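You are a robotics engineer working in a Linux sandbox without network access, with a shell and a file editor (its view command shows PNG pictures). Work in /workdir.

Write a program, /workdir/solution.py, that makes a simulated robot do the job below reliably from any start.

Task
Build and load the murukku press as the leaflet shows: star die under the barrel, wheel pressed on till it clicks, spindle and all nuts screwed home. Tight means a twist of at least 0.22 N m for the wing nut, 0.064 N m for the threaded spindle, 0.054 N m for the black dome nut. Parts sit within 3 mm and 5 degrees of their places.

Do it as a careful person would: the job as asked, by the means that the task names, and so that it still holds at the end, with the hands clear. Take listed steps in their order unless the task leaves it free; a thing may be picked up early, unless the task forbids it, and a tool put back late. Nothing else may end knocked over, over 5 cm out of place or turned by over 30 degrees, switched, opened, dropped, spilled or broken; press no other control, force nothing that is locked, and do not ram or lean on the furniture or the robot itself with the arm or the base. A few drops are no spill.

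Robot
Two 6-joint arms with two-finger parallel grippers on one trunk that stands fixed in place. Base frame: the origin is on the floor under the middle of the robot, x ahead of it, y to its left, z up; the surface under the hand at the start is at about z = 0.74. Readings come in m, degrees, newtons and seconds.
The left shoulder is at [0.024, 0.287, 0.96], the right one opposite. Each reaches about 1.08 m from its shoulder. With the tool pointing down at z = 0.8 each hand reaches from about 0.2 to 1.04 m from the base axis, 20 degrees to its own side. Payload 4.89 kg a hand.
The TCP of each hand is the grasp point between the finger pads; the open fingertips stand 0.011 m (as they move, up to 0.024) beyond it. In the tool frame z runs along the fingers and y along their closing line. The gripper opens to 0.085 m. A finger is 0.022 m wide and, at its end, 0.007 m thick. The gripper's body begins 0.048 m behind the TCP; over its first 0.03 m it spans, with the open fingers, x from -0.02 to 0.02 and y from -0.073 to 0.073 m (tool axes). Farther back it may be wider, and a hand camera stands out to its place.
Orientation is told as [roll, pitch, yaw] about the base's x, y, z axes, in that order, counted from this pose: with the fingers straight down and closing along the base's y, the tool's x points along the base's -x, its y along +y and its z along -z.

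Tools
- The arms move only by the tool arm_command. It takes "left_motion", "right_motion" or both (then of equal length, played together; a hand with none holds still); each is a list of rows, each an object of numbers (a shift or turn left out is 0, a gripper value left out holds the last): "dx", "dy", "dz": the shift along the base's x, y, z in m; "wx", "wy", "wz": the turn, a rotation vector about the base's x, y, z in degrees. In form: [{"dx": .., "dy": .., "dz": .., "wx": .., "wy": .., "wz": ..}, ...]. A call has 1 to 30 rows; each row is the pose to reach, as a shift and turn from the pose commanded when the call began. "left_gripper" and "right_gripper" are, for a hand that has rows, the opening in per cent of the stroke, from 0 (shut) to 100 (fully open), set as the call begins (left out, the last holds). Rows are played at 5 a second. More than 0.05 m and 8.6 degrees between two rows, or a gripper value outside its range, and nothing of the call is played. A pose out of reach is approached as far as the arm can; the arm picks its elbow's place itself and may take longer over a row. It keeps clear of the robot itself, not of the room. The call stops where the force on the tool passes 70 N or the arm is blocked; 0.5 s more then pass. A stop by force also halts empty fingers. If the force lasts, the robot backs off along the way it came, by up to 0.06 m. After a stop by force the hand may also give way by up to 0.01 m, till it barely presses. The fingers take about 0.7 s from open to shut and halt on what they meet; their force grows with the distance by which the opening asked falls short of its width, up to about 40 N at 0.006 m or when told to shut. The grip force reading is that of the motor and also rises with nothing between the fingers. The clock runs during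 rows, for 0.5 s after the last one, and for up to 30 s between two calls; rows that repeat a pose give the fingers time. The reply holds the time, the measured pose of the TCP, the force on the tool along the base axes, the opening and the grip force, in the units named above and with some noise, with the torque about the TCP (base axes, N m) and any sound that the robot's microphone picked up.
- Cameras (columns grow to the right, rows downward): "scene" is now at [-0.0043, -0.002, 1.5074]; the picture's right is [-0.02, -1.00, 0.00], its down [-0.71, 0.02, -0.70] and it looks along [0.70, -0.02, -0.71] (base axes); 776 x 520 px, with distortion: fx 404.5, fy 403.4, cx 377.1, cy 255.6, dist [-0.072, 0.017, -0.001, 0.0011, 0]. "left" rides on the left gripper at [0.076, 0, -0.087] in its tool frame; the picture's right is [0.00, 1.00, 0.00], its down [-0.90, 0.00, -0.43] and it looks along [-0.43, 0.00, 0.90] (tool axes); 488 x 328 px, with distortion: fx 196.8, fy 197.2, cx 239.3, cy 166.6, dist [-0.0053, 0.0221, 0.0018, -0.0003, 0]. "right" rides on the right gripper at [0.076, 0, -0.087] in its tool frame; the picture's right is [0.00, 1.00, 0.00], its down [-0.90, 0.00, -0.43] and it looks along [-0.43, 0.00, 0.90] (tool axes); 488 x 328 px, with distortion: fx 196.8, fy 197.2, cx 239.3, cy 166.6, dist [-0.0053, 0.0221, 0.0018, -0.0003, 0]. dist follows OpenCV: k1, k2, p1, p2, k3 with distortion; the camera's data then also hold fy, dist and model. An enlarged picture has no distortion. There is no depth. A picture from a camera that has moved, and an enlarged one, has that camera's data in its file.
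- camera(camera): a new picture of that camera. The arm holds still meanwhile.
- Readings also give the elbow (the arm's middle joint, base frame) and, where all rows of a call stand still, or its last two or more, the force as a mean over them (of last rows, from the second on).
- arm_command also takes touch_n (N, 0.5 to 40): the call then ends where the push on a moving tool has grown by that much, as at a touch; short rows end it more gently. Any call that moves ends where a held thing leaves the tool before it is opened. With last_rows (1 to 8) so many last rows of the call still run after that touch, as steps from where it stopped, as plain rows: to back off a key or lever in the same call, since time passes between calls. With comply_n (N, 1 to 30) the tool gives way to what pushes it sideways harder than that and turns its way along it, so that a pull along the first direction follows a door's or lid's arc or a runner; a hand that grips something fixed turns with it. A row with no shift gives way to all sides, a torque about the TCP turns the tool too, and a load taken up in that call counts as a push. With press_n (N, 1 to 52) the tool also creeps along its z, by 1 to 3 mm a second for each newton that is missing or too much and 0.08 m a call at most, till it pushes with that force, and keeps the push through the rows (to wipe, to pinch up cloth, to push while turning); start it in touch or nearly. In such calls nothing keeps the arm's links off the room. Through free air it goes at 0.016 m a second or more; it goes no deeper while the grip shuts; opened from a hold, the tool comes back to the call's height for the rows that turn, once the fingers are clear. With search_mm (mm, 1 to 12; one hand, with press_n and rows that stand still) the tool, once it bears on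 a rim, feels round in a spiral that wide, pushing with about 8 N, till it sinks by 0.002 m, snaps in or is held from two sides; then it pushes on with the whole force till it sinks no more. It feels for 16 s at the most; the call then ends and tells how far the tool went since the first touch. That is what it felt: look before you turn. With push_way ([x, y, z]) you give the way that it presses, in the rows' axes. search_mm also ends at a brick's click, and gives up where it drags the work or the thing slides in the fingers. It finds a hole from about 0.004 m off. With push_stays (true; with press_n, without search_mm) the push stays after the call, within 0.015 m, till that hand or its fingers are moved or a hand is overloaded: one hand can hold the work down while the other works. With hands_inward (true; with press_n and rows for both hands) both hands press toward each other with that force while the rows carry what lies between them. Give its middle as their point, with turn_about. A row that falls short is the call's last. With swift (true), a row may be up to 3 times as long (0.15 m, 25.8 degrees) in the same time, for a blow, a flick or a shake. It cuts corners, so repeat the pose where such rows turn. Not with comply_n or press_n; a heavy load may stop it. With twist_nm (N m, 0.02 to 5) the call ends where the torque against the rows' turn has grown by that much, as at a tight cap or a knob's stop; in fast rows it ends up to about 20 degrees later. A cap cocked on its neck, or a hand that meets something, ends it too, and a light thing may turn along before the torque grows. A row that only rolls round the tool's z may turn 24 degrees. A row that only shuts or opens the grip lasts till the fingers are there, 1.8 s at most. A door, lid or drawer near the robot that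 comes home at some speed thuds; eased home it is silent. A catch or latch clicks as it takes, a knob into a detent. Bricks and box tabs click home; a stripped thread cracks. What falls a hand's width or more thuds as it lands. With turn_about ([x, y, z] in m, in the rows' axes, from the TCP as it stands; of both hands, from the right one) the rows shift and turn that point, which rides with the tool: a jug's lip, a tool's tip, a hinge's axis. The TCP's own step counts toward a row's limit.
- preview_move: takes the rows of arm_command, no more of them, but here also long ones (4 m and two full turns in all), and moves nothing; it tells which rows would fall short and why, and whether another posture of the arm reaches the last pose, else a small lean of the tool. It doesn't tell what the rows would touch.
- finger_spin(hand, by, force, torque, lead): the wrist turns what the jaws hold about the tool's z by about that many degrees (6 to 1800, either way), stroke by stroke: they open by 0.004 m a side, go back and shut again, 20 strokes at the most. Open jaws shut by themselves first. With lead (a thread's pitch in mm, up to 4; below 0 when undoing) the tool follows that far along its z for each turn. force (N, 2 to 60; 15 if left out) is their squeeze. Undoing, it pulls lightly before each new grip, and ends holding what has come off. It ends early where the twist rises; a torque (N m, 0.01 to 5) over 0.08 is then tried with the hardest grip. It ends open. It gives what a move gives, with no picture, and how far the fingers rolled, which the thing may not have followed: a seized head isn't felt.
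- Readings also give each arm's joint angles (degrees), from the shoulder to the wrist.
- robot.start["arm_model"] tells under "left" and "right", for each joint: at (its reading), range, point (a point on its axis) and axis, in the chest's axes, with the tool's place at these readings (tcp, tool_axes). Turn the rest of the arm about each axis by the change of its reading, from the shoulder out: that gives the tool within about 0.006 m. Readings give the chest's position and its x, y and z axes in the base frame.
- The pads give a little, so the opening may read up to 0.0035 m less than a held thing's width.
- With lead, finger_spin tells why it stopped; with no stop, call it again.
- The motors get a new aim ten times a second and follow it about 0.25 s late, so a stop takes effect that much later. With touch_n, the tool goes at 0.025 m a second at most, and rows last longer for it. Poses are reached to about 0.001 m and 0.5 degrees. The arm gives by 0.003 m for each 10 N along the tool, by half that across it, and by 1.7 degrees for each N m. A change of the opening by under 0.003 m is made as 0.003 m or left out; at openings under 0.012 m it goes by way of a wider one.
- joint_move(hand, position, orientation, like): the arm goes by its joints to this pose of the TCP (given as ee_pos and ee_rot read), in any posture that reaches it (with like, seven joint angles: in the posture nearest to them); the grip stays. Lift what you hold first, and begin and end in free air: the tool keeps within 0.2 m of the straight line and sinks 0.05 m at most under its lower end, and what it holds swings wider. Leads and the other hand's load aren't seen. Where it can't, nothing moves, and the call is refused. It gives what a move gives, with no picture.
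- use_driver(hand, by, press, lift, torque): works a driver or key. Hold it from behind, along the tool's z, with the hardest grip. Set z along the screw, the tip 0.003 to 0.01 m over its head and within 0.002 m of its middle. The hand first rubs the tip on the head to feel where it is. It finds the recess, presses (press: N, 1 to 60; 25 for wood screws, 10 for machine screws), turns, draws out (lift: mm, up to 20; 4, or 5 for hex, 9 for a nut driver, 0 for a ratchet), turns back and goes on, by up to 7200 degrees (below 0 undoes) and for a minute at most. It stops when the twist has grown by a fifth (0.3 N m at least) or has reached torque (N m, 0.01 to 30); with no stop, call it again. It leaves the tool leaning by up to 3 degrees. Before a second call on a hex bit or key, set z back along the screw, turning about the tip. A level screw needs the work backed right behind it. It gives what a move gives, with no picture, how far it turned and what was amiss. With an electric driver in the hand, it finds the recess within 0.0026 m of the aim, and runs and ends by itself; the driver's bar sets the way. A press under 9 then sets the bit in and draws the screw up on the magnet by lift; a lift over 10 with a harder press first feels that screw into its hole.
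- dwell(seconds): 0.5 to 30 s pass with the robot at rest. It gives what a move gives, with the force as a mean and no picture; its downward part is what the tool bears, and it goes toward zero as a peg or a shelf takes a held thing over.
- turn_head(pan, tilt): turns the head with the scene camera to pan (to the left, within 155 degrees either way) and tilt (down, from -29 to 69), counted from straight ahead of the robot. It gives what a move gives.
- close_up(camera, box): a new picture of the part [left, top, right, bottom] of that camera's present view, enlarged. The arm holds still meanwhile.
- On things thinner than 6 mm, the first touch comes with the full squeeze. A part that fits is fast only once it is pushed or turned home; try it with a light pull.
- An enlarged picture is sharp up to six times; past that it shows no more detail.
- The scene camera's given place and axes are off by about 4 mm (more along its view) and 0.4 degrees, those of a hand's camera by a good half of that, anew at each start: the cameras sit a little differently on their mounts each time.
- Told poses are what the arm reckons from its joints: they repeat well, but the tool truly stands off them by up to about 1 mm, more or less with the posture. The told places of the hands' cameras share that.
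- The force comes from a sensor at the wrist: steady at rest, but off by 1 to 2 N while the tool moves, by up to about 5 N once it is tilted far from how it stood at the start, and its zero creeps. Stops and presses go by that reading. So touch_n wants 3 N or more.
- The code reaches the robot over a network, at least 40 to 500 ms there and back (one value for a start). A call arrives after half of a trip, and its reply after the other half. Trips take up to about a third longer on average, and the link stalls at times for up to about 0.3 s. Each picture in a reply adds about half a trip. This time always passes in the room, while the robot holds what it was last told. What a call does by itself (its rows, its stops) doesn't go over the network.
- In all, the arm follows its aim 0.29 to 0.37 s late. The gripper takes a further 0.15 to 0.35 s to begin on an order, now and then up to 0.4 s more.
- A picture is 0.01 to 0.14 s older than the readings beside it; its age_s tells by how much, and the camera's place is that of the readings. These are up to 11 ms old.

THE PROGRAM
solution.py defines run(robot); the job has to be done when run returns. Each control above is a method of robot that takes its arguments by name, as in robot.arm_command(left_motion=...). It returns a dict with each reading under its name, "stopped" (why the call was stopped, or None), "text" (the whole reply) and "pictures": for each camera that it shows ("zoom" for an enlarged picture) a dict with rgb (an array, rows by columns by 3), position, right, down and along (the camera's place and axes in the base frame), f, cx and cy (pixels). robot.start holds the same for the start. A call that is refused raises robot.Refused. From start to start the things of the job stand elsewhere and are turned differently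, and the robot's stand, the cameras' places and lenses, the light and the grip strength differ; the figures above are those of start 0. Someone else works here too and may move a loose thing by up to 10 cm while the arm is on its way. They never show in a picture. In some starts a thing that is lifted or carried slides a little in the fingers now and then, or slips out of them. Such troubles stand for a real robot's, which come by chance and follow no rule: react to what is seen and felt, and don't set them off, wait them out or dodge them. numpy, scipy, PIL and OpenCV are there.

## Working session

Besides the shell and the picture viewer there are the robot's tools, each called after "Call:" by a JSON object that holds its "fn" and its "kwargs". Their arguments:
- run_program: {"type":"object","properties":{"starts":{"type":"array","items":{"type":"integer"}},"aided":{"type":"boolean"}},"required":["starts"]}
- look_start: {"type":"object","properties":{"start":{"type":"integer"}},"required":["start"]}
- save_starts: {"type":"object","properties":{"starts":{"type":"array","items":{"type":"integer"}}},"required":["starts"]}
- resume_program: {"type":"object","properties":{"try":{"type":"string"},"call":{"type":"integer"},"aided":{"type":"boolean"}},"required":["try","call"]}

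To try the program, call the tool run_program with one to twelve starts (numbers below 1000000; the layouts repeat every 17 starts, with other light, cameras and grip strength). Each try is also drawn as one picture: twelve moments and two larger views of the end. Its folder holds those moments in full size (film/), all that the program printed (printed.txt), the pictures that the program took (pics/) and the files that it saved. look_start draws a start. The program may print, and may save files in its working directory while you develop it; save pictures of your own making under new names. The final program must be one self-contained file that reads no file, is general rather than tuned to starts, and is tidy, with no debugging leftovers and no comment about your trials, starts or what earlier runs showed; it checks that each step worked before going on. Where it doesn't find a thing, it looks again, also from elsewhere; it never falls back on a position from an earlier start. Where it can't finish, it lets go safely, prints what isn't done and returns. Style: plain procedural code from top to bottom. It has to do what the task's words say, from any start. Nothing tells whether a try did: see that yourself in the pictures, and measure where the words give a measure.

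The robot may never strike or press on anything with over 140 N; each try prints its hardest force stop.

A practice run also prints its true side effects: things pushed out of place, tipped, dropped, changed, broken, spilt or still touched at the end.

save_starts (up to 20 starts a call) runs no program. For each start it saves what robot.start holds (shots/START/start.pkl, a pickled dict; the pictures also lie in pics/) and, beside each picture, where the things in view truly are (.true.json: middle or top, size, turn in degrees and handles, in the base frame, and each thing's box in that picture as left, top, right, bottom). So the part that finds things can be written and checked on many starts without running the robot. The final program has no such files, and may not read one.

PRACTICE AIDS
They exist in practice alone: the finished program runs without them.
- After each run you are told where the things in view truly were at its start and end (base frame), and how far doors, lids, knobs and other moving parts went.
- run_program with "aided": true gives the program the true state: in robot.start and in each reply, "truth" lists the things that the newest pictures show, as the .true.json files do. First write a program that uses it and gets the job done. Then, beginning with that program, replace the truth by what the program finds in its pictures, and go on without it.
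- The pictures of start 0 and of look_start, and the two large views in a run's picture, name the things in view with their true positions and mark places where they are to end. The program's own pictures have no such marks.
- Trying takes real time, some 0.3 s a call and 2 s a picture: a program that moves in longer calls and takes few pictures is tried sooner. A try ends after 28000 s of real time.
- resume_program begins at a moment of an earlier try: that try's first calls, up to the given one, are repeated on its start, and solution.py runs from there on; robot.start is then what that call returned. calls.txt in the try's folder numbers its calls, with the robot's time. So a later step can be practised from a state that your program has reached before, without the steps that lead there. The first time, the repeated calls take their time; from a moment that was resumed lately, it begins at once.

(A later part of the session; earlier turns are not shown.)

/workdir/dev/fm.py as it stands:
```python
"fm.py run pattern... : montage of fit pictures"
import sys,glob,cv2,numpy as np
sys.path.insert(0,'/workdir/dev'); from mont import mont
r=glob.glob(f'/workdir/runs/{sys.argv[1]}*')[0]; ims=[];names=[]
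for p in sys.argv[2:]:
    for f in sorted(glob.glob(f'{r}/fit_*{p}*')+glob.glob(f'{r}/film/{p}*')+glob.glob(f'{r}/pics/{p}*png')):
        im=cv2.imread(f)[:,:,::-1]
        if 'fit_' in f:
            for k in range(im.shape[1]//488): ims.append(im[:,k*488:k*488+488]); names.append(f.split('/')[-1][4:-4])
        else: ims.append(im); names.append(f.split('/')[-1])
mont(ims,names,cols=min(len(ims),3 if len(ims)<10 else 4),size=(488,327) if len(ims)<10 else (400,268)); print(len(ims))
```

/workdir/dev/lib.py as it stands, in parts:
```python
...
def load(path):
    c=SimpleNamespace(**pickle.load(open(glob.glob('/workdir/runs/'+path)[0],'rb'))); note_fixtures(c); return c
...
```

Call:
{"fn": "run_program", "kwargs": {"starts": [17,19,20,21,23,27]}}

```text
start 17: the program ran to its end; ended at 495 s after 195 calls; force stops 0; side effects: none; picture: runs/033_start17/film.png
truly, at the start (base frame, m): catch pan middle [0.639, 0.227, 0.767], turned 93.0 degrees; brass star die middle [0.596, -0.018, 0.758], turned -88.0 degrees; spare steel die middle [0.699, 0.103, 0.758], turned 6.0 degrees; spare steel die middle [0.793, -0.435, 0.756], turned 137.0 degrees; brass barrel middle [0.775, 0.423, 0.783], turned -137.0 degrees; dough log middle [0.604, 0.371, 0.77], turned -42.0 degrees; piston middle [0.904, 0.127, 0.77], turned -93.0 degrees; green bridge bar middle [0.765, 0.295, 0.773], turned -90.0 degrees; pillar sleeve middle [0.865, -0.21, 0.794], turned -90.0 degrees; thick washer middle [0.785, -0.21, 0.763], turned -90.0 degrees; pillar sleeve middle [0.865, -0.265, 0.794], turned -90.0 degrees; thick washer middle [0.785, -0.265, 0.763], turned -90.0 degrees; wing nut middle [0.601, -0.318, 0.76], turned 54.0 degrees; wing nut middle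 [0.718, -0.395, 0.76], turned -171.0 degrees; threaded spindle middle [0.856, -0.307, 0.763], turned -17.0 degrees; red hand wheel middle [0.597, -0.182, 0.761], turned -10.0 degrees
truly, at the end (base frame, m): catch pan middle [0.661, 0.219, 0.767], turned 1.0 degrees; brass star die middle [0.599, -0.018, 0.758], turned -88.0 degrees; spare steel die middle [0.702, 0.103, 0.758], turned 6.0 degrees; spare steel die middle [0.796, -0.436, 0.756], turned 137.0 degrees; brass barrel middle [0.776, 0.423, 0.783], turned -137.0 degrees; dough log middle [0.607, 0.371, 0.77], turned -42.0 degrees; piston middle [0.947, 0.115, 0.758], turned -82.0 degrees; green bridge bar middle [0.769, 0.295, 0.772], turned -90.0 degrees; pillar sleeve middle [0.866, -0.21, 0.794], turned -90.0 degrees; thick washer middle [0.787, -0.21, 0.763], turned -90.0 degrees; pillar sleeve middle [0.866, -0.265, 0.794], turned -90.0 degrees; thick washer middle [0.787, -0.265, 0.763], turned -90.0 degrees; wing nut middle [0.604, -0.318, 0.76], turned 54.0 degrees; wing nut middle [0.72, -0.396, 0.76], turned -171.0 degrees; threaded spindle middle [0.858, -0.306, 0.763], turned -18.0 degrees; red hand wheel middle [0.6, -0.182, 0.761], turned -10.0 degrees
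STOP catch pan the catch pan doesn't go in

start 19: the program ran to its end; ended at 2152 s after 814 calls; force stops 0; side effects: none; picture: runs/033_start19/film.png
truly, at the start (base frame, m): catch pan middle [0.578, 0.239, 0.767], turned 36.0 degrees; brass star die middle [0.64, -0.073, 0.758], turned -142.0 degrees; spare steel die middle [0.559, 0.082, 0.758], turned -38.0 degrees; spare steel die middle [0.608, -0.294, 0.758], turned 113.0 degrees; brass barrel middle [0.684, 0.365, 0.783], turned -107.0 degrees; dough log middle [0.772, 0.415, 0.759], turned 178.0 degrees; piston middle [0.884, -0.042, 0.764], turned 160.0 degrees; green bridge bar middle [0.715, 0.245, 0.773], turned -90.0 degrees; pillar sleeve middle [0.815, -0.26, 0.794], turned -90.0 degrees; thick washer middle [0.735, -0.26, 0.763], turned -90.0 degrees; pillar sleeve middle [0.815, -0.315, 0.794], turned -90.0 degrees; thick washer middle [0.735, -0.315, 0.763], turned -90.0 degrees; wing nut middle [0.556, -0.223, 0.76], turned 57.0 degrees; wing nut middle [0.864, -0.293, 0.76], turned 152.0 degrees; threaded spindle middle [0.775, -0.299, 0.763], turned -90.0 degrees; red hand wheel middle [0.715, -0.474, 0.761], turned -159.0 degrees
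truly, at the end (base frame, m): catch pan middle [0.751, -0.049, 0.775], turned -89.0 degrees; brass star die middle [0.756, -0.049, 0.81], turned -143.0 degrees; spare steel die middle [0.755, 0.065, 0.766], turned -89.0 degrees; spare steel die middle [0.755, -0.165, 0.766], turned 108.0 degrees; brass barrel middle [0.756, -0.049, 0.838], turned -108.0 degrees; dough log middle [0.756, -0.048, 0.825], turned 127.0 degrees; piston middle [0.757, -0.048, 0.861], turned 144.0 degrees; green bridge bar middle [0.755, -0.051, 0.899], turned -90.0 degrees; pillar sleeve middle [0.756, 0.009, 0.846], turned -87.0 degrees; thick washer middle [0.755, 0.008, 0.901], turned -92.0 degrees; pillar sleeve middle [0.755, -0.108, 0.846], turned -87.0 degrees; thick washer middle [0.755, -0.108, 0.901], turned -93.0 degrees; wing nut middle [0.755, 0.008, 0.912], turned -84.0 degrees; wing nut middle [0.755, -0.108, 0.912], turned -31.0 degrees; threaded spindle middle [0.755, -0.051, 0.928], turned -90.0 degrees; red hand wheel middle [0.755, -0.051, 0.961], turned -120.0 degrees
DONE

start 20: the program ran to its end; ended at 1604 s after 598 calls; force stops 0; side effects: none; picture: runs/033_start20/film.png
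truly, at the start (base frame, m): catch pan middle [0.588, 0.35, 0.767], turned 178.0 degrees; brass star die middle [0.549, 0.2, 0.758], turned 57.0 degrees; spare steel die middle [0.595, 0.036, 0.758], turned -178.0 degrees; spare steel die middle [0.639, -0.097, 0.758], turned -49.0 degrees; brass barrel middle [0.805, 0.37, 0.783], turned -90.0 degrees; dough log middle [0.778, 0.473, 0.759], turned 4.0 degrees; piston middle [0.809, 0.288, 0.77], turned -165.0 degrees; green bridge bar middle [0.715, 0.295, 0.773], turned -90.0 degrees; pillar sleeve middle [0.815, -0.21, 0.794], turned -90.0 degrees; thick washer middle [0.735, -0.21, 0.763], turned -90.0 degrees; pillar sleeve middle [0.815, -0.265, 0.794], turned -90.0 degrees; thick washer middle [0.735, -0.265, 0.763], turned -90.0 degrees; wing nut middle [0.85, -0.262, 0.76], turned 125.0 degrees; wing nut middle [0.776, -0.442, 0.749], turned -68.0 degrees; threaded spindle middle [0.715, -0.337, 0.763], turned -50.0 degrees; red hand wheel middle [0.65, -0.435, 0.76], turned 7.0 degrees
truly, at the end (base frame, m): catch pan middle [0.752, -0.001, 0.775], turned -91.0 degrees; brass star die middle [0.756, 0.0, 0.81], turned 57.0 degrees; spare steel die middle [0.755, 0.116, 0.766], turned -90.0 degrees; spare steel die middle [0.755, -0.115, 0.766], turned -42.0 degrees; brass barrel middle [0.755, 0.0, 0.838], turned -90.0 degrees; dough log middle [0.755, 0.001, 0.825], turned -109.0 degrees; piston middle [0.756, 0.001, 0.861], turned -163.0 degrees; green bridge bar middle [0.755, 0.0, 0.899], turned -91.0 degrees; pillar sleeve middle [0.756, 0.058, 0.846], turned -88.0 degrees; thick washer middle [0.755, 0.058, 0.901], turned -93.0 degrees; pillar sleeve middle [0.755, -0.058, 0.846], turned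 -89.0 degrees; thick washer middle [0.754, -0.058, 0.901], turned -91.0 degrees; wing nut middle [0.755, -0.058, 0.912], turned -67.0 degrees; wing nut middle [0.755, 0.058, 0.912], turned 158.0 degrees; threaded spindle middle [0.755, 0.0, 0.928], turned -52.0 degrees; red hand wheel middle [0.755, 0.0, 0.961], turned 16.0 degrees
DONE

start 21: the program ran to its end; ended at 712 s after 265 calls; force stops 0; side effects: murukku dough broken; picture: runs/033_start21/film.png
truly, at the start (base frame, m): catch pan middle [0.719, 0.428, 0.767], turned -81.0 degrees; brass star die middle [0.922, 0.29, 0.758], turned 3.0 degrees; spare steel die middle [0.729, 0.138, 0.758], turned 18.0 degrees; spare steel die middle [0.655, -0.194, 0.758], turned -131.0 degrees; brass barrel middle [0.864, 0.419, 0.783], turned 50.0 degrees; dough log middle [0.726, 0.047, 0.77], turned -68.0 degrees; piston middle [0.984, 0.005, 0.764], turned -25.0 degrees; green bridge bar middle [0.815, 0.295, 0.773], turned -90.0 degrees; pillar sleeve middle [0.915, -0.21, 0.794], turned -90.0 degrees; thick washer middle [0.835, -0.21, 0.763], turned -90.0 degrees; pillar sleeve middle [0.915, -0.265, 0.794], turned -90.0 degrees; thick washer middle [0.835, -0.265, 0.763], turned -90.0 degrees; wing nut middle [0.665, 0.053, 0.76], turned -152.0 degrees; wing nut middle [0.677, -0.046, 0.76], turned 133.0 degrees; threaded spindle middle [0.743, -0.191, 0.765], turned 138.0 degrees; red hand wheel middle [0.757, -0.332, 0.761], turned 147.0 degrees
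truly, at the end (base frame, m): catch pan middle [0.851, 0.001, 0.775], turned -89.0 degrees; brass star die middle [0.855, 0.0, 0.81], turned 2.0 degrees; spare steel die middle [0.855, 0.116, 0.766], turned 89.0 degrees; spare steel die middle [0.855, -0.116, 0.766], turned -98.0 degrees; brass barrel middle [0.855, 0.0, 0.838], turned 51.0 degrees; dough log middle [0.655, 0.223, 0.77], turned -70.0 degrees; piston middle [0.984, 0.005, 0.764], turned -25.0 degrees; green bridge bar middle [0.815, 0.295, 0.773], turned -90.0 degrees; pillar sleeve middle [0.915, -0.21, 0.794], turned -90.0 degrees; thick washer middle [0.835, -0.21, 0.763], turned -90.0 degrees; pillar sleeve middle [0.915, -0.265, 0.794], turned -90.0 degrees; thick washer middle [0.835, -0.265, 0.763], turned -90.0 degrees; wing nut middle [0.665, 0.053, 0.76], turned -152.0 degrees; wing nut middle [0.677, -0.046, 0.76], turned 133.0 degrees; threaded spindle middle [0.742, -0.193, 0.765], turned -137.0 degrees; red hand wheel middle [0.757, -0.332, 0.761], turned 147.0 degrees
STOP dough the dough isn't to be found

start 23: the program ran to its end; ended at 1602 s after 597 calls; force stops 0; side effects: none; picture: runs/033_start23/film.png
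truly, at the start (base frame, m): catch pan middle [0.714, 0.34, 0.767], turned 113.0 degrees; brass star die middle [0.946, 0.16, 0.758], turned 89.0 degrees; spare steel die middle [0.651, -0.05, 0.758], turned -137.0 degrees; spare steel die middle [0.706, -0.478, 0.758], turned -96.0 degrees; brass barrel middle [0.938, 0.376, 0.783], turned 34.0 degrees; dough log middle [0.877, 0.259, 0.77], turned 89.0 degrees; piston middle [0.873, 0.152, 0.77], turned -7.0 degrees; green bridge bar middle [0.815, 0.245, 0.773], turned -90.0 degrees; pillar sleeve middle [0.915, -0.26, 0.794], turned -90.0 degrees; thick washer middle [0.835, -0.26, 0.763], turned -90.0 degrees; pillar sleeve middle [0.915, -0.315, 0.794], turned -90.0 degrees; thick washer middle [0.835, -0.315, 0.763], turned -90.0 degrees; wing nut middle [0.749, -0.006, 0.76], turned -43.0 degrees; wing nut middle [0.69, -0.17, 0.76], turned 172.0 degrees; threaded spindle middle [0.949, -0.459, 0.763], turned 101.0 degrees; red hand wheel middle [0.694, -0.36, 0.761], turned -100.0 degrees
truly, at the end (base frame, m): catch pan middle [0.851, -0.051, 0.775], turned -90.0 degrees; brass star die middle [0.855, -0.051, 0.81], turned 74.0 degrees; spare steel die middle [0.855, 0.065, 0.766], turned -90.0 degrees; spare steel die middle [0.854, -0.166, 0.766], turned -98.0 degrees; brass barrel middle [0.855, -0.051, 0.838], turned 35.0 degrees; dough log middle [0.854, -0.052, 0.825], turned 98.0 degrees; piston middle [0.855, -0.051, 0.861], turned -6.0 degrees; green bridge bar middle [0.855, -0.051, 0.899], turned -90.0 degrees; pillar sleeve middle [0.855, 0.008, 0.846], turned -87.0 degrees; thick washer middle [0.855, 0.007, 0.901], turned -76.0 degrees; pillar sleeve middle [0.855, -0.108, 0.846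], turned -92.0 degrees; thick washer middle [0.854, -0.109, 0.901], turned -75.0 degrees; wing nut middle [0.854, -0.109, 0.912], turned 146.0 degrees; wing nut middle [0.855, 0.007, 0.912], turned -69.0 degrees; threaded spindle middle [0.855, -0.051, 0.928], turned -157.0 degrees; red hand wheel middle [0.855, -0.051, 0.961], turned -105.0 degrees
DONE

start 27: the program ran to its end; ended at 1494 s after 624 calls; force stops 0; side effects: none; picture: runs/033_start27/film.png
truly, at the start (base frame, m): catch pan middle [0.542, 0.478, 0.767], turned -47.0 degrees; brass star die middle [0.481, 0.208, 0.758], turned 19.0 degrees; spare steel die middle [0.583, 0.153, 0.758], turned -143.0 degrees; spare steel die middle [0.545, -0.313, 0.758], turned 76.0 degrees; brass barrel middle [0.568, 0.359, 0.783], turned -87.0 degrees; dough log middle [0.796, 0.392, 0.77], turned 38.0 degrees; piston middle [0.529, 0.282, 0.77], turned -4.0 degrees; green bridge bar middle [0.665, 0.395, 0.773], turned -90.0 degrees; pillar sleeve middle [0.765, -0.11, 0.794], turned -90.0 degrees; thick washer middle [0.685, -0.11, 0.763], turned -90.0 degrees; pillar sleeve middle [0.765, -0.165, 0.794], turned -90.0 degrees; thick washer middle [0.685, -0.165, 0.763], turned -90.0 degrees; wing nut middle [0.827, -0.112, 0.75], turned -110.0 degrees; wing nut middle [0.79, 0.037, 0.76], turned 125.0 degrees; threaded spindle middle [0.488, -0.227, 0.762], turned 110.0 degrees; red hand wheel middle [0.677, -0.333, 0.761], turned -38.0 degrees
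truly, at the end (base frame, m): catch pan middle [0.702, 0.102, 0.775], turned -90.0 degrees; brass star die middle [0.706, 0.1, 0.81], turned 30.0 degrees; spare steel die middle [0.705, 0.216, 0.766], turned -90.0 degrees; spare steel die middle [0.705, -0.016, 0.766], turned 63.0 degrees; brass barrel middle [0.706, 0.1, 0.838], turned -87.0 degrees; dough log middle [0.706, 0.1, 0.825], turned 50.0 degrees; piston middle [0.707, 0.1, 0.861], turned -2.0 degrees; green bridge bar middle [0.706, 0.101, 0.899], turned -90.0 degrees; pillar sleeve middle [0.705, 0.158, 0.846], turned -88.0 degrees; thick washer middle [0.705, 0.158, 0.901], turned -93.0 degrees; pillar sleeve middle [0.705, 0.042, 0.846], turned -87.0 degrees; thick washer middle [0.705, 0.043, 0.901], turned -95.0 degrees; wing nut middle [0.705, 0.043, 0.912], turned -35.0 degrees; wing nut middle [0.705, 0.159, 0.912], turned -53.0 degrees; threaded spindle middle [0.706, 0.101, 0.928], turned -46.0 degrees; red hand wheel middle [0.706, 0.101, 0.961], turned -34.0 degrees
DONE
```

```bash
cd /workdir; W=230 dev/lg 033_start17 '===== catch' | grep -v fit_tumbled | head -90
```

```text
[40|70s] ===== catch pan
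[44|108s] locate inspect catch pan [-179.6 229.8 5.6] tilt 3.5 dir -48 yaw -178 share 0.60 moved 9.9mm 3.6deg 3.2s
[44|108s] locate read_tab catch pan [-179.6 229.5 4.6] tilt 3.2 dir -38 yaw -177 share 0.58 moved 1.0mm 0.7deg 0.2s
[44|108s] locate read_tab catch pan [-180.4 226. 8.4] tilt 3.5 dir -27 yaw -88 share 0.46 moved 4.8mm 1.3deg 0.1s
[44|108s] locate read_tab catch pan [-182.5 229.6 6.2] tilt 3.6 dir -45 yaw 3 share 0.52 moved 2.9mm 0.2deg 0.2s
[44|108s] locate read_tab catch pan [-180.7 231. 7.4] tilt 4.1 dir -45 yaw 93 share 0.47 moved 2.4mm 0.6deg 0.3s
[44|108s] plan left 0.21 [-124. 230.6 43. ] tilt 176.8 dir 142 yaw -87 -> [-62. 0. 48.6] tilt 180.0 dir -143 yaw 90
[46|116s] locate pick catch pan [-183.9 230.6 4.6] tilt 3.2 dir -37 yaw -177 share 0.61 moved 4.4mm 0.0deg 0.1s
[47|116s] > arm l 12 {'touch_n': 5} [-130.1 231.3 42.4] [ 2.4 -2.1 93. ] F [0.7 0.1 1.2] T [-0.03 0.07 0.02] w 22.0 0.0 
[48|120s] > arm l 1 {'gripper': 0.0} [-130.1 231.3 42.5] [ 2.5 -2.1 93.1] F [0.5 0. 1.2] T [-0.02 0.08 0.06] w 10.7 32.9 
[53|134s] slid 0.6 0.76 0.75
[53|134s] base off [ 0.63 -0.26 0.19]
[55|140s] > arm l 5 {'touch_n': 4} [-64.1 -0.9 57.1] [ 0.3 0. -90.8] F [-7.1 2.8 2.5] T [-0.24 -0.17 -0.34] w 10.7 32.7 stopped in row 3 (left hand): TOUCH
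[56|141s] > arm l 5 {'touch_n': 4} [-64.1 -0.7 57.2] [ 0.5 0. -90.8] F [-3.6 1.9 1.3] T [-0.09 0. -0.31] w 10.7 32.2 stopped in row 2 (left hand): TOUCH
[56|142s] TROUBLE the catch pan doesn't go in 
[60|154s] > arm l 11 {'touch_n': 4} [-154.5 170. 43.6] [ 0.1 -0.4 0.9] F [-0.1 0.8 -1.6] T [-0.15 -0.02 0.01] w 10.5 32.6 stopped in row 11 (left hand): TOUCH
[61|158s] > arm l 3 {'touch_n': 4} [-155.2 169.8 42.7] [ 0. -0.3 0.6] F [-2.1 -0.1 3.5] T [ 0.01 -0.07 0.06] w 10.5 32.8 stopped in row 3 (left hand): TOUCH
[62|159s] > arm l 3 {'touch_n': 4} [-155.2 169.9 42.6] [ 0.1 -0.5 0.6] F [ 0.2 0.1 -0.4] T [-0.04 0.02 -0.01] w 10.5 32.7 stopped in row 3 (left hand): TOUCH
[63|160s] > arm l 1 {'gripper': 21.034} [-155.2 169.9 42.7] [ 0. -0.5 0.6] F [0.4 0.5 0.1] T [-0.07 0.04 0.01] w 17.5 0.0 
[68|168s] locate inspect catch pan [-151. 220.2 1.3] tilt 0.7 dir -1 yaw 91 share 0.63 moved 1.7mm 0.7deg 1.8s
[68|168s] locate read_tab catch pan [-151. 220.2 1.4] tilt 0.7 dir 0 yaw 91 share 0.63 moved 0.1mm 0.0deg 0.1s
[68|168s] locate read_tab catch pan [-150.9 222.3 0.3] tilt 1.0 dir 15 yaw -179 share 0.53 moved 2.3mm 0.3deg 0.1s
[68|168s] locate read_tab catch pan [-151.2 220.4 1.6] tilt 1.0 dir 23 yaw -90 share 0.56 moved 0.4mm 0.4deg 0.2s
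[68|168s] locate read_tab catch pan [-150.8 222.3 0.2] tilt 1.0 dir 14 yaw 1 share 0.51 moved 2.4mm 0.4deg 0.1s
[68|168s] locate inspect catch pan [-150.8 220.1 0.7] tilt 0.1 dir 108 yaw 91 share 0.59 moved 0.9mm 0.0deg 0.1s
[68|168s] plan left 0.13 [-150.3 166.2 41. ] tilt 179.9 dir -72 yaw -179 -> [-62. 0. 48.6] tilt 180.0 dir -143 yaw 90
[70|174s] locate pick catch pan [-154.6 223.5 0.2] tilt 0.1 dir 96 yaw 91 share 0.62 moved 5.1mm 0.0deg 0.1s
[71|174s] > arm l 12 {'touch_n': 5} [-154.7 169.1 41.4] [ 0. -0.2 0.6] F [0.1 0.8 0. ] T [-0.12 0.02 0.01] w 22.0 0.1 
[72|178s] > arm l 1 {'gripper': 0.0} [-154.8 168.9 41.6] [0. 0.3 0.6] F [-0.2 -0.3 1. ] T [-0.14 0.02 -0.01] w 10.5 32.7 
[76|189s] slid 0.0 0.98 0.98
[76|189s] base off [-0.13 0.08 -0.03]
[78|194s] > arm l 5 {'touch_n': 4} [-64.2 -0.9 59.4] [ 1.1 0. -90.8] F [-5.8 2.5 3.3] T [-0.1 -0.25 -0.3 ] w 10.7 32.5 stopped in row 3 (left hand): TOUCH
[79|196s] > arm l 5 {'touch_n': 4} [-63.7 -0.8 60.2] [ 0.6 0.2 -90.9] F [-4.7 1.4 1.7] T [-0.12 -0.08 -0.33] w 10.7 32.6 stopped in row 2 (left hand): TOUCH
[79|197s] TROUBLE the catch pan doesn't go in 
[83|208s] > arm l 11 {'touch_n': 4} [-154.5 170. 42. ] [ 0. -0.6 0.8] F [-0.4 1.3 -0.7] T [-0.22 -0.06 0.01] w 10.5 33.3 stopped in row 11 (left hand): TOUCH
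[84|212s] > arm l 1 {'gripper': 21.034} [-154.5 170. 41.9] [ 0. -0.6 0.8] F [-0.2 0.9 0.1] T [-0.13 -0.03 0.01] w 17.5 0.0 
[89|220s] locate inspect catch pan [-150.7 220.3 1.7] tilt 0.9 dir 9 yaw 90 share 0.63 moved 2.0mm 0.9deg 1.1s
[89|220s] locate read_tab catch pan [-150.6 220.3 1.6] tilt 0.8 dir 6 yaw 90 share 0.63 moved 0.1mm 0.0deg 0.1s
[89|220s] locate read_tab catch pan [-150.6 222.4 0.7] tilt 1.3 dir 10 yaw -179 share 0.54 moved 2.3mm 0.4deg 0.1s
[89|220s] locate read_tab catch pan [-150.8 220.5 1.8] tilt 1.1 dir 25 yaw -90 share 0.56 moved 0.3mm 0.3deg 0.1s
[89|220s] locate read_tab catch pan [-150.4 222.4 0.5] tilt 1.3 dir 5 yaw 1 share 0.52 moved 2.5mm 0.5deg 0.1s
[89|220s] locate inspect catch pan [-150.4 220.2 0.8] tilt 0.1 dir 108 yaw 91 share 0.57 moved 1.1mm 0.0deg 0.1s
[89|220s] plan left 0.13 [-149.9 166.3 41.1] tilt 179.9 dir -72 yaw -179 -> [-62. 0. 48.6] tilt 180.0 dir -143 yaw 90
[91|224s] locate pick catch pan [-154.5 223.5 0.3] tilt 0.1 dir 93 yaw 91 share 0.63 moved 5.3mm 0.0deg 0.0s
[92|224s] > arm l 12 {'touch_n': 5} [-154.4 169. 41.4] [0. 0.2 0.8] F [-0.2 1.3 0.4] T [-0.2 -0.05 0.01] w 22.7 0.1 
[93|228s] > arm l 1 {'gripper': 0.0} [-154.5 168.9 41.5] [-0.1 0.2 0.8] F [-2. 0.4 3.4] T [-0.1 -0.06 0. ] w 10.5 33.4 
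[96|232s] > arm l 27 {} [-154. 161.5 146. ] [-0.1 0. -3.1] F [-0.2 1.6 0.1] T [-0.23 -0.02 0.01] w 0.0 26.6 stopped in row 4 (left hand): the held thing left the tool
[96|234s] TROUBLE the arm was stopped on its way (stopped in row 4 (left hand): the held thing left the tool; the commanded pose is now the measured one) 
[97|234s] > arm l 1 {'gripper': 18.029} [-154. 161.5 145.9] [-0.1 0.1 -3.1] F [-0.3 1.8 -0.2] T [-0.27 -0.05 0.01] w 14.7 0.1 
[116|298s] locate inspect catch pan [-148.4 219.4 0.6] tilt 0.5 dir 6 yaw 90 share 0.64 moved 6.3mm 0.5deg 1.8s
[116|298s] locate read_tab catch pan [-148.6 219.5 1. ] tilt 0.5 dir 6 yaw 91 share 0.64 moved 0.4mm 0.0deg 0.3s
[116|298s] locate read_tab catch pan [-148.5 221.4 -0.1] tilt 0.7 dir 32 yaw -180 share 0.49 moved 2.1mm 0.3deg 0.1s
[116|298s] locate read_tab catch pan [-148.6 219.4 0.9] tilt 0.5 dir -16 yaw -89 share 0.61 moved 0.3mm 0.2deg 0.2s
[116|298s] locate read_tab catch pan [-150.4 220.8 -0.8] tilt 1.2 dir 17 yaw 0 share 0.49 moved 2.8mm 0.7deg 0.1s
[116|298s] locate inspect catch pan [-148.4 219.4 0.6] tilt 0.1 dir 108 yaw 91 share 0.62 moved 0.8mm 0.0deg 0.1s
[116|298s] plan left 0.13 [-147.9 165.5 40.9] tilt 179.9 dir -72 yaw -179 -> [-62. 0. 48.6] tilt 180.0 dir -143 yaw 90
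[118|303s] locate pick catch pan [-152.2 223. 0.1] tilt 0.1 dir 93 yaw 91 share 0.63 moved 5.2mm 0.0deg 0.3s
[119|303s] > arm l 12 {'touch_n': 5} [-152.1 167.9 40.9] [-0.1 -0.1 1. ] F [ 0.2 0.4 -0.6] T [-0.06 0.03 0.02] w 22.5 0.0 
[120|307s] > arm l 1 {'gripper': 0.0} [-152.1 167.6 41.4] [-0.1 -0.1 0.9] F [0.5 0.5 2.4] T [-0.09 0.2 0. ] w 10.5 32.8 
[124|318s] slid 0.0 0.95 0.95
[124|318s] base off [-0.07 0.16 -0.05]
[126|324s] > arm l 5 {'touch_n': 4} [-64.3 -0.9 59.2] [ 1.1 0.2 -90.6] F [-5.3 2.6 2.8] T [-0.02 -0.23 -0.29] w 10.7 32.3 stopped in row 3 (left hand): TOUCH
[127|325s] > arm l 5 {'touch_n': 4} [-64.1 -1.2 59.7] [ 0.8 0.2 -90.8] F [-5.1 1.7 0.3] T [ 0.06 -0.14 -0.34] w 10.7 33.3 stopped in row 2 (left hand): TOUCH
[127|326s] TROUBLE the catch pan doesn't go in 
[131|338s] > arm l 11 {'touch_n': 4} [-154.2 170. 41.5] [ 0. -0.8 1. ] F [ 1. 1.2 -0.1] T [-0.19 0.13 0.02] w 10.5 33.0 stopped in row 11 (left hand): TOUCH
[132|341s] > arm l 1 {'gripper': 21.034} [-154.1 170.1 41.7] [ 0. -0.8 1. ] F [0.5 1. 0.2] T [-0.15 0.07 0.02] w 17.5 0.1 
[137|349s] locate inspect catch pan [-150.7 220.6 1.9] tilt 1.1 dir 31 yaw 90 share 0.61 moved 2.1mm 1.1deg 1.6s
[137|349s] locate read_tab catch pan [-150.7 220.5 1.9] tilt 1.0 dir 17 yaw 91 share 0.61 moved 0.1mm 0.3deg 0.1s
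[137|349s] locate read_tab catch pan [-150.6 222.6 0.8] tilt 1.1 dir 16 yaw -179 share 0.56 moved 2.3mm 0.3deg 0.1s
[137|349s] locate read_tab catch pan [-150.7 220.5 1.9] tilt 1.1 dir 26 yaw -89 share 0.57 moved 0.1mm 0.1deg 0.1s
[137|349s] locate read_tab catch pan [-150.4 222.7 0.5] tilt 1.1 dir 18 yaw 1 share 0.53 moved 2.5mm 0.3deg 0.1s
[137|349s] locate inspect catch pan [-150.5 220.4 1. ] tilt 0.1 dir 108 yaw 91 share 0.55 moved 1.3mm 0.0deg 0.2s
[137|349s] plan left 0.13 [-149.8 166.5 41.2] tilt 179.9 dir -72 yaw -179 -> [-62. 0. 48.6] tilt 180.0 dir -143 yaw 90
[139|354s] locate pick catch pan [-154.3 223.8 0.4] tilt 0.1 dir 91 yaw 91 share 0.62 moved 5.1mm 0.0deg 0.1s
[140|354s] > arm l 12 {'touch_n': 5} [-154.3 168.8 40.8] [0.2 0.3 1.1] F [ 0.5 -0.3 -0.2] T [0.05 0.07 0.02] w 22.0 0.1 
[141|358s] > arm l 1 {'gripper': 0.0} [-154.4 168.8 41.1] [0.2 0.3 1.1] F [-0.3 -0.2 0.2] T [-0.02 -0.05 0. ] w 10.5 32.6 
[145|369s] slid 8.9 0.77 0.24
[145|369s] TROUBLE the catch pan has slid in the fingers 
[147|377s] > arm l 11 {'touch_n': 4} [-156. 169.8 61.5] [0.1 0.4 0.1] F [ 0.6 -0.1 0.7] T [-0.06 0.12 0. ] w 8.0 32.4 stopped in row 6 (left hand): TOUCH
[148|379s] > arm l 7 {'touch_n': 4} [-155.9 170. 61.3] [0.1 0.4 0.1] F [-1.5 0.1 3.9] T [-0.01 -0.06 0.02] w 8.0 32.9 stopped in row 2 (left hand): TOUCH
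[149|380s] > arm l 7 {'touch_n': 4} [-155.9 169.9 61.3] [0.1 0.4 0.1] F [-1.7 0.1 4.6] T [0.03 0.14 0.03] w 8.0 33.0 stopped in row 1 (left hand): TOUCH
[150|381s] > arm l 1 {'gripper': 18.029} [-155.9 170. 61.3] [0.1 0.4 0.1] F [0.2 0.3 0.7] T [-0.05 0.01 0.01] w 15.2 0.1 
[155|390s] locate inspect catch pan [-151.1 221.6 1.1] tilt 0.7 dir 36 yaw 90 share 0.65 moved 1.9mm 0.7deg 1.5s
[155|390s] locate read_tab catch pan [-150.8 221.3 -0.7] tilt 1.8 dir 27 yaw 90 share 0.61 moved 1.8mm 1.1deg 0.1s
[155|390s] locate read_tab catch pan [-150.2 224.2 -1. ] tilt 0.5 dir 5 yaw 180 share 0.47 moved 3.5mm 0.4deg 0.1s
[155|390s] locate read_tab catch pan [-150.8 221.4 -0.7] tilt 1.7 dir 19 yaw -90 share 0.56 moved 1.8mm 1.1deg 0.1s
[155|390s] locate read_tab catch pan [-150.8 223.5 -0.1] tilt 1.1 dir 20 yaw -0 share 0.50 moved 2.3mm 0.4deg 0.1s
[155|390s] locate inspect catch pan [-150.7 221.5 0.4] tilt 0.1 dir 108 yaw 90 share 0.63 moved 0.7mm 0.0deg 0.1s
[155|390s] plan left 0.13 [-150.9 167.5 40.9] tilt 179.9 dir -72 yaw 180 -> [-62. 0. 48.6] tilt 180.0 dir -143 yaw 90
[157|395s] locate pick catch pan [-154.8 224.9 0. ] tilt 0.1 dir 98 yaw 90 share 0.63 moved 5.4mm 0.0deg 0.1s
```

```bash
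cd /workdir; W=230 dev/lg 033_start21 '===== dough' | grep -v fit_tumbled | head -70
```

```text
[180|423s] ===== dough
[184|429s] locate inspect dough [-199.7 224.3 1. ] tilt 0.1 dir -109 yaw -0 share 0.93 moved 0.8mm 0.1deg 3.0s
[184|429s] locate inspect dough [-199.7 224.3 1. ] tilt 0.1 dir -53 yaw -0 share 0.92 moved 0.2mm 0.0deg 0.2s
[184|429s] plan left 0.70 [-201. 224.6 43.2] tilt 175.1 dir -14 yaw 165 -> [-1. 0.2 97.3] tilt 175.0 dir -15 yaw 165
[186|440s] locate pick dough [-199.6 224.3 0.9] tilt 0.1 dir -50 yaw -0 share 0.89 moved 0.1mm 0.0deg 0.1s
[187|440s] > arm l 12 {'touch_n': 5} [-202. 224.3 42.5] [ -0.3 -5. -15.1] F [ 0.3 -0.5 -0.7] T [0.07 0.03 0.03] w 52.8 0.1 
[188|444s] > arm l 1 {'gripper': 38.058} [-202. 224.4 42. ] [ -0.3 -5. -15.2] F [-0.3 -0.7 -1.4] T [ 0.1 -0.06 0.01] w 33.2 0.5 stopped in row 1 (left hand): the held thing left the tool
[188|446s] TROUBLE the fingers don't hold the dough 
[189|446s] > arm l 1 {'gripper': 53.325} [-202. 224.4 42. ] [ -0.3 -5. -15.2] F [-0.4 -0.8 -0.9] T [ 0.1 -0.08 0.01] w 45.2 0.1 
[194|453s] locate inspect dough [-198.5 225. -0.4] tilt 0.5 dir 75 yaw -0 share 0.39 moved 1.8mm 0.6deg 1.8s
[217|543s] press [ 16. 0. 126.] tilt 0.1 dir -53 yaw -0
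[221|548s] locate inspect dough [ 5.8 -9.7 -2. ] tilt 0.1 dir -53 yaw -0 share 0.00 moved 14.3mm 0.0deg 1.4s
[221|548s] press [28. 0. 98.] tilt 0.1 dir -53 yaw -0
[225|570s] locate inspect dough [24.7 -6.4 20.5] tilt 89.9 dir 71 yaw 161 share 0.58 moved 21.8mm 90.0deg 1.3s
[225|570s] press [-24. 12. 62.] tilt 0.1 dir -53 yaw -0
[229|592s] locate inspect dough [-12.8 2. 43.9] tilt 0.2 dir -72 yaw -0 share 0.52 moved 46.4mm 0.1deg 1.5s
[263|690s] TROUBLE the dough isn't to be found 
```

```bash
cd /workdir; ls runs/033_start17/fit_00[4-7]* | head -40; python3 dev/fm.py 033_start17 $(ls runs/033_start17/ | grep -E 'fit_00(68|70)' | sed -n '1p;6p;7p' | cut -c5-12); grep -h -A3 "locate pick dough" runs/0{2[0-9],3[0-3]}*/log.txt | grep gripper | sed 's/.*gripper/gripper/; s/\[.* F / F /; s/T \[.*\] w/w/' | cut -c1-100
```

```text
runs/033_start17/fit_0040_007_get_ready_-.jpg
runs/033_start17/fit_0044_008_inspect_catchpan.jpg
runs/033_start17/fit_0044_009_read_tab_catchpan.jpg
runs/033_start17/fit_0044_010_read_tab_catchpan.jpg
runs/033_start17/fit_0044_011_read_tab_catchpan.jpg
runs/033_start17/fit_0044_012_read_tab_catchpan.jpg
runs/033_start17/fit_0046_013_pick_catchpan.jpg
runs/033_start17/fit_0068_014_inspect_catchpan.jpg
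runs/033_start17/fit_0068_015_read_tab_catchpan.jpg
runs/033_start17/fit_0068_016_read_tab_catchpan.jpg
runs/033_start17/fit_0068_017_read_tab_catchpan.jpg
runs/033_start17/fit_0068_018_read_tab_catchpan.jpg
runs/033_start17/fit_0068_019_inspect_catchpan.jpg
runs/033_start17/fit_0070_020_pick_catchpan.jpg
5
gripper': 38.058}  F [-0.8  0.1  2.4] w 33.5 3.9 
gripper': 38.058}  F [-0.7 -0.3  3.4] w 33.5 3.7 
gripper': 38.058}  F [-1.7  0.9  1.5] w 33.2 3.7 
gripper': 38.058}  F [-0.5 -0.1  1.5] w 33.6 3.3 
gripper': 38.058}  F [-0.4 -0.6  2.7] w 33.9 3.4 
gripper': 38.058}  F [ 0.1 -0.1  1.5] w 33.6 3.9 
gripper': 38.058}  F [ 0.7 -0.6  2.4] w 33.5 4.0 
gripper': 38.058}  F [0.1 0.  1. ] w 33.4 3.4 
gripper': 38.058}  F [-0.6  0.6  2. ] w 33.6 3.7 
gripper': 38.058}  F [0.1 0.2 2.3] w 33.7 2.5 
gripper': 38.058}  F [0.  0.1 0.6] w 33.6 3.4 
gripper': 38.058}  F [-0.2  0.2  2.9] w 33.7 3.9 
gripper': 38.058}  F [ 0.3 -1.  -0.2] w 33.1 2.4 
gripper': 38.058}  F [ 0.7 -0.7  2.2] w 33.1 3.2 
gripper': 38.058}  F [ 0.  -0.7  1.6] w 33.1 3.8 
gripper': 38.058}  F [0.  0.3 2. ] w 33.5 3.1 
gripper': 38.058}  F [0.  0.  1.5] w 33.5 2.8 
gripper': 38.058}  F [-0.2  0.1  2.3] w 33.5 3.6 
gripper': 38.058}  F [ 0.2 -1.   1. ] w 33.6 3.5 
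gripper': 38.058}  F [-0.6 -1.5  0.4] w 33.5 3.3 
gripper': 38.058}  F [ 0.9 -0.3  2.2] w 33.1 2.8 
gripper': 38.058}  F [ 0.2 -0.5  1.5] w 33.5 3.7 
gripper': 38.058}  F [-0.8 -0.1  3.8] w 33.1 2.8 
gripper': 38.058}  F [0.5 0.9 1.3] w 33.6 3.2 
gripper': 38.058}  F [-0.3 -0.7 -1.4] w 33.2 0.5 stopped in row 1 (left hand): the held thing left t
gripper': 38.058}  F [-0.7  0.4  3.7] w 33.3 3.8 
gripper': 38.058}  F [-0.6  0.4  1.3] w 31.6 5.9 
```

View /workdir/v/m.png

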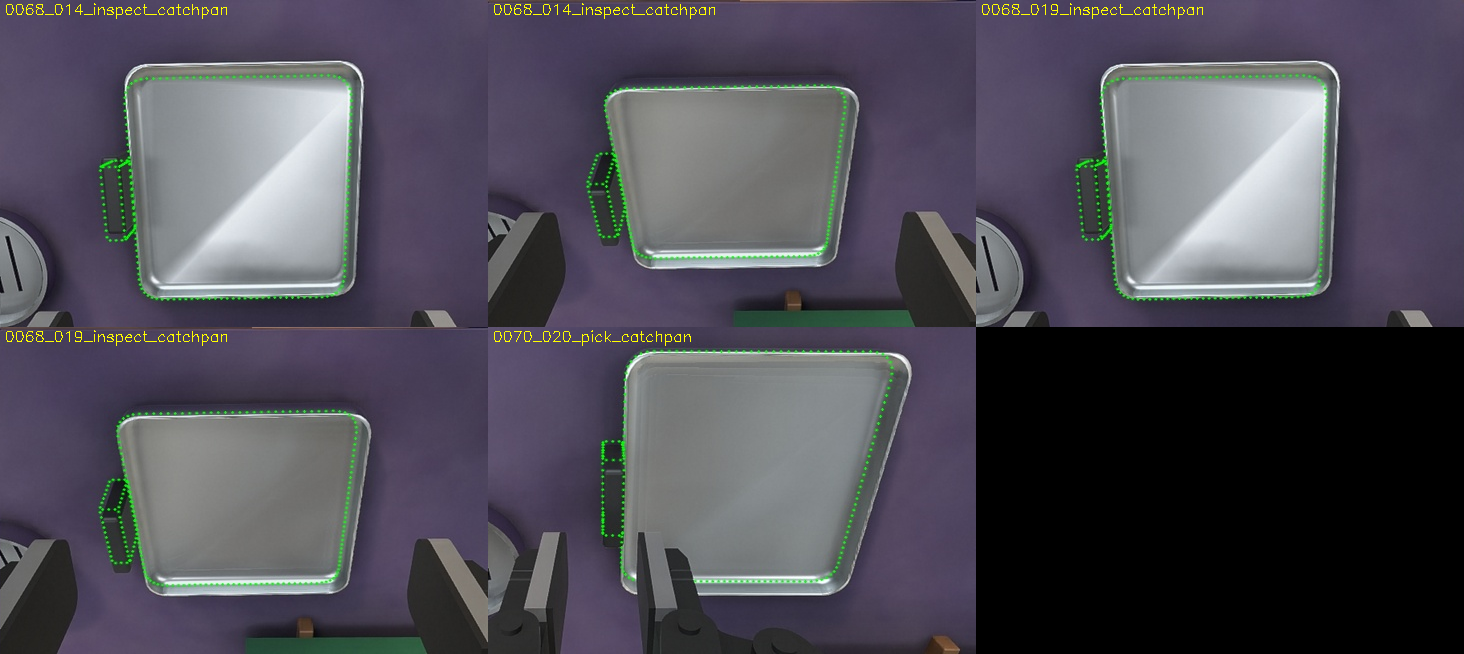

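```bash
cd /workdir; ls shots; python3 - <<'EOF'
import json,glob,collections
S=collections.defaultdict(lambda: collections.defaultdict(list))
for f in sorted(glob.glob('shots/*/pics/*scene*.true.json')+glob.glob('shots/*/*scene*.true.json')):
    s=int(f.split('/')[1]); T=json.load(open(f))
    for t in (T['things'] if isinstance(T,dict) else T):
        S[t['name']][tuple(sorted(t.get('size',[])))].append(s)
for n in S:
    print(n,{k:sorted(set(v)) for k,v in S[n].items()} if len(S[n])<5 else list(S[n])[:20])
EOF
```

```text
0
1
10
11
12
13
14
15
16
2
3
4
5
6
7
8
9
catch pan {(0.03, 0.104, 0.108): [0, 1, 2, 3, 4, 5, 6, 7, 8, 9, 10, 11, 12, 13, 14, 15, 16]}
brass star die {(0.012, 0.056, 0.056): [0, 1, 2, 3, 4, 5, 6, 7, 8, 9, 10, 11, 12, 13, 14, 15, 16]}
spare steel die {(0.012, 0.056, 0.056): [0, 1, 2, 3, 4, 5, 6, 7, 8, 9, 10, 11, 12, 13, 14, 15, 16]}
brass barrel {(0.049, 0.049, 0.062): [0, 1, 2, 3, 4, 5, 6, 7, 8, 9, 10, 11, 12, 13, 14, 15, 16]}
dough log {(0.036, 0.039, 0.039): [0, 1, 2, 3, 4, 5, 6, 7, 8, 9, 10, 11, 12, 13, 14, 15, 16]}
piston {(0.036, 0.042, 0.042): [0, 1, 2, 3, 4, 5, 6, 7, 8, 9, 10, 11, 12, 13, 14, 15, 16]}
green bridge bar {(0.022, 0.03, 0.146): [0, 1, 2, 3, 4, 5, 6, 7, 8, 9, 10, 11, 12, 13, 14, 15, 16]}
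pillar sleeve {(0.015, 0.016, 0.084): [0, 1, 2, 3, 4, 5, 6, 7, 8, 9, 10, 11, 12, 13, 14, 15, 16]}
thick washer {(0.002, 0.019, 0.02): [0, 1, 2, 3, 4, 5, 6, 7, 8, 9, 10, 11, 12, 13, 14, 15, 16]}
wing nut {(0.016, 0.02, 0.037): [0, 1, 2, 3, 4, 5, 6, 7, 8, 9, 10, 11, 12, 13, 14, 15, 16]}
threaded spindle {(0.026, 0.026, 0.098): [0, 1, 2, 3, 4, 5, 6, 7, 8, 9, 10, 11, 12, 13, 14, 15, 16]}
red hand wheel {(0.018, 0.076, 0.078): [0, 1, 2, 3, 4, 5, 6, 7, 8, 9, 10, 11, 12, 13, 14, 15, 16]}
```

Call:
{"fn": "save_starts", "kwargs": {"starts": [17,34,51,21,19,20,23,27,35,39,43,45,68,85,102,1000,1017,5003,77777,123456]}}

```text
shots/17: start.pkl, pics/000_scene.true.json, pics/000_right.true.json, pics/000_left.true.json
shots/34: start.pkl, pics/000_scene.true.json, pics/000_right.true.json, pics/000_left.true.json
shots/51: start.pkl, pics/000_scene.true.json, pics/000_right.true.json, pics/000_left.true.json
shots/21: start.pkl, pics/000_scene.true.json, pics/000_right.true.json, pics/000_left.true.json
shots/19: start.pkl, pics/000_scene.true.json, pics/000_right.true.json, pics/000_left.true.json
shots/20: start.pkl, pics/000_scene.true.json, pics/000_right.true.json, pics/000_left.true.json
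shots/23: start.pkl, pics/000_scene.true.json, pics/000_right.true.json, pics/000_left.true.json
shots/27: start.pkl, pics/000_scene.true.json, pics/000_right.true.json, pics/000_left.true.json
shots/35: start.pkl, pics/000_scene.true.json, pics/000_right.true.json, pics/000_left.true.json
shots/39: start.pkl, pics/000_scene.true.json, pics/000_right.true.json, pics/000_left.true.json
shots/43: start.pkl, pics/000_scene.true.json, pics/000_right.true.json, pics/000_left.true.json
shots/45: start.pkl, pics/000_scene.true.json, pics/000_right.true.json, pics/000_left.true.json
shots/68: start.pkl, pics/000_scene.true.json, pics/000_right.true.json, pics/000_left.true.json
shots/85: start.pkl, pics/000_scene.true.json, pics/000_right.true.json, pics/000_left.true.json
shots/102: start.pkl, pics/000_scene.true.json, pics/000_right.true.json, pics/000_left.true.json
shots/1000: start.pkl, pics/000_scene.true.json, pics/000_right.true.json, pics/000_left.true.json
shots/1017: start.pkl, pics/000_scene.true.json, pics/000_right.true.json, pics/000_left.true.json
shots/5003: start.pkl, pics/000_scene.true.json, pics/000_right.true.json, pics/000_left.true.json
shots/77777: start.pkl, pics/000_scene.true.json, pics/000_right.true.json, pics/000_left.true.json
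shots/123456: start.pkl, pics/000_scene.true.json, pics/000_right.true.json, pics/000_left.true.json
```

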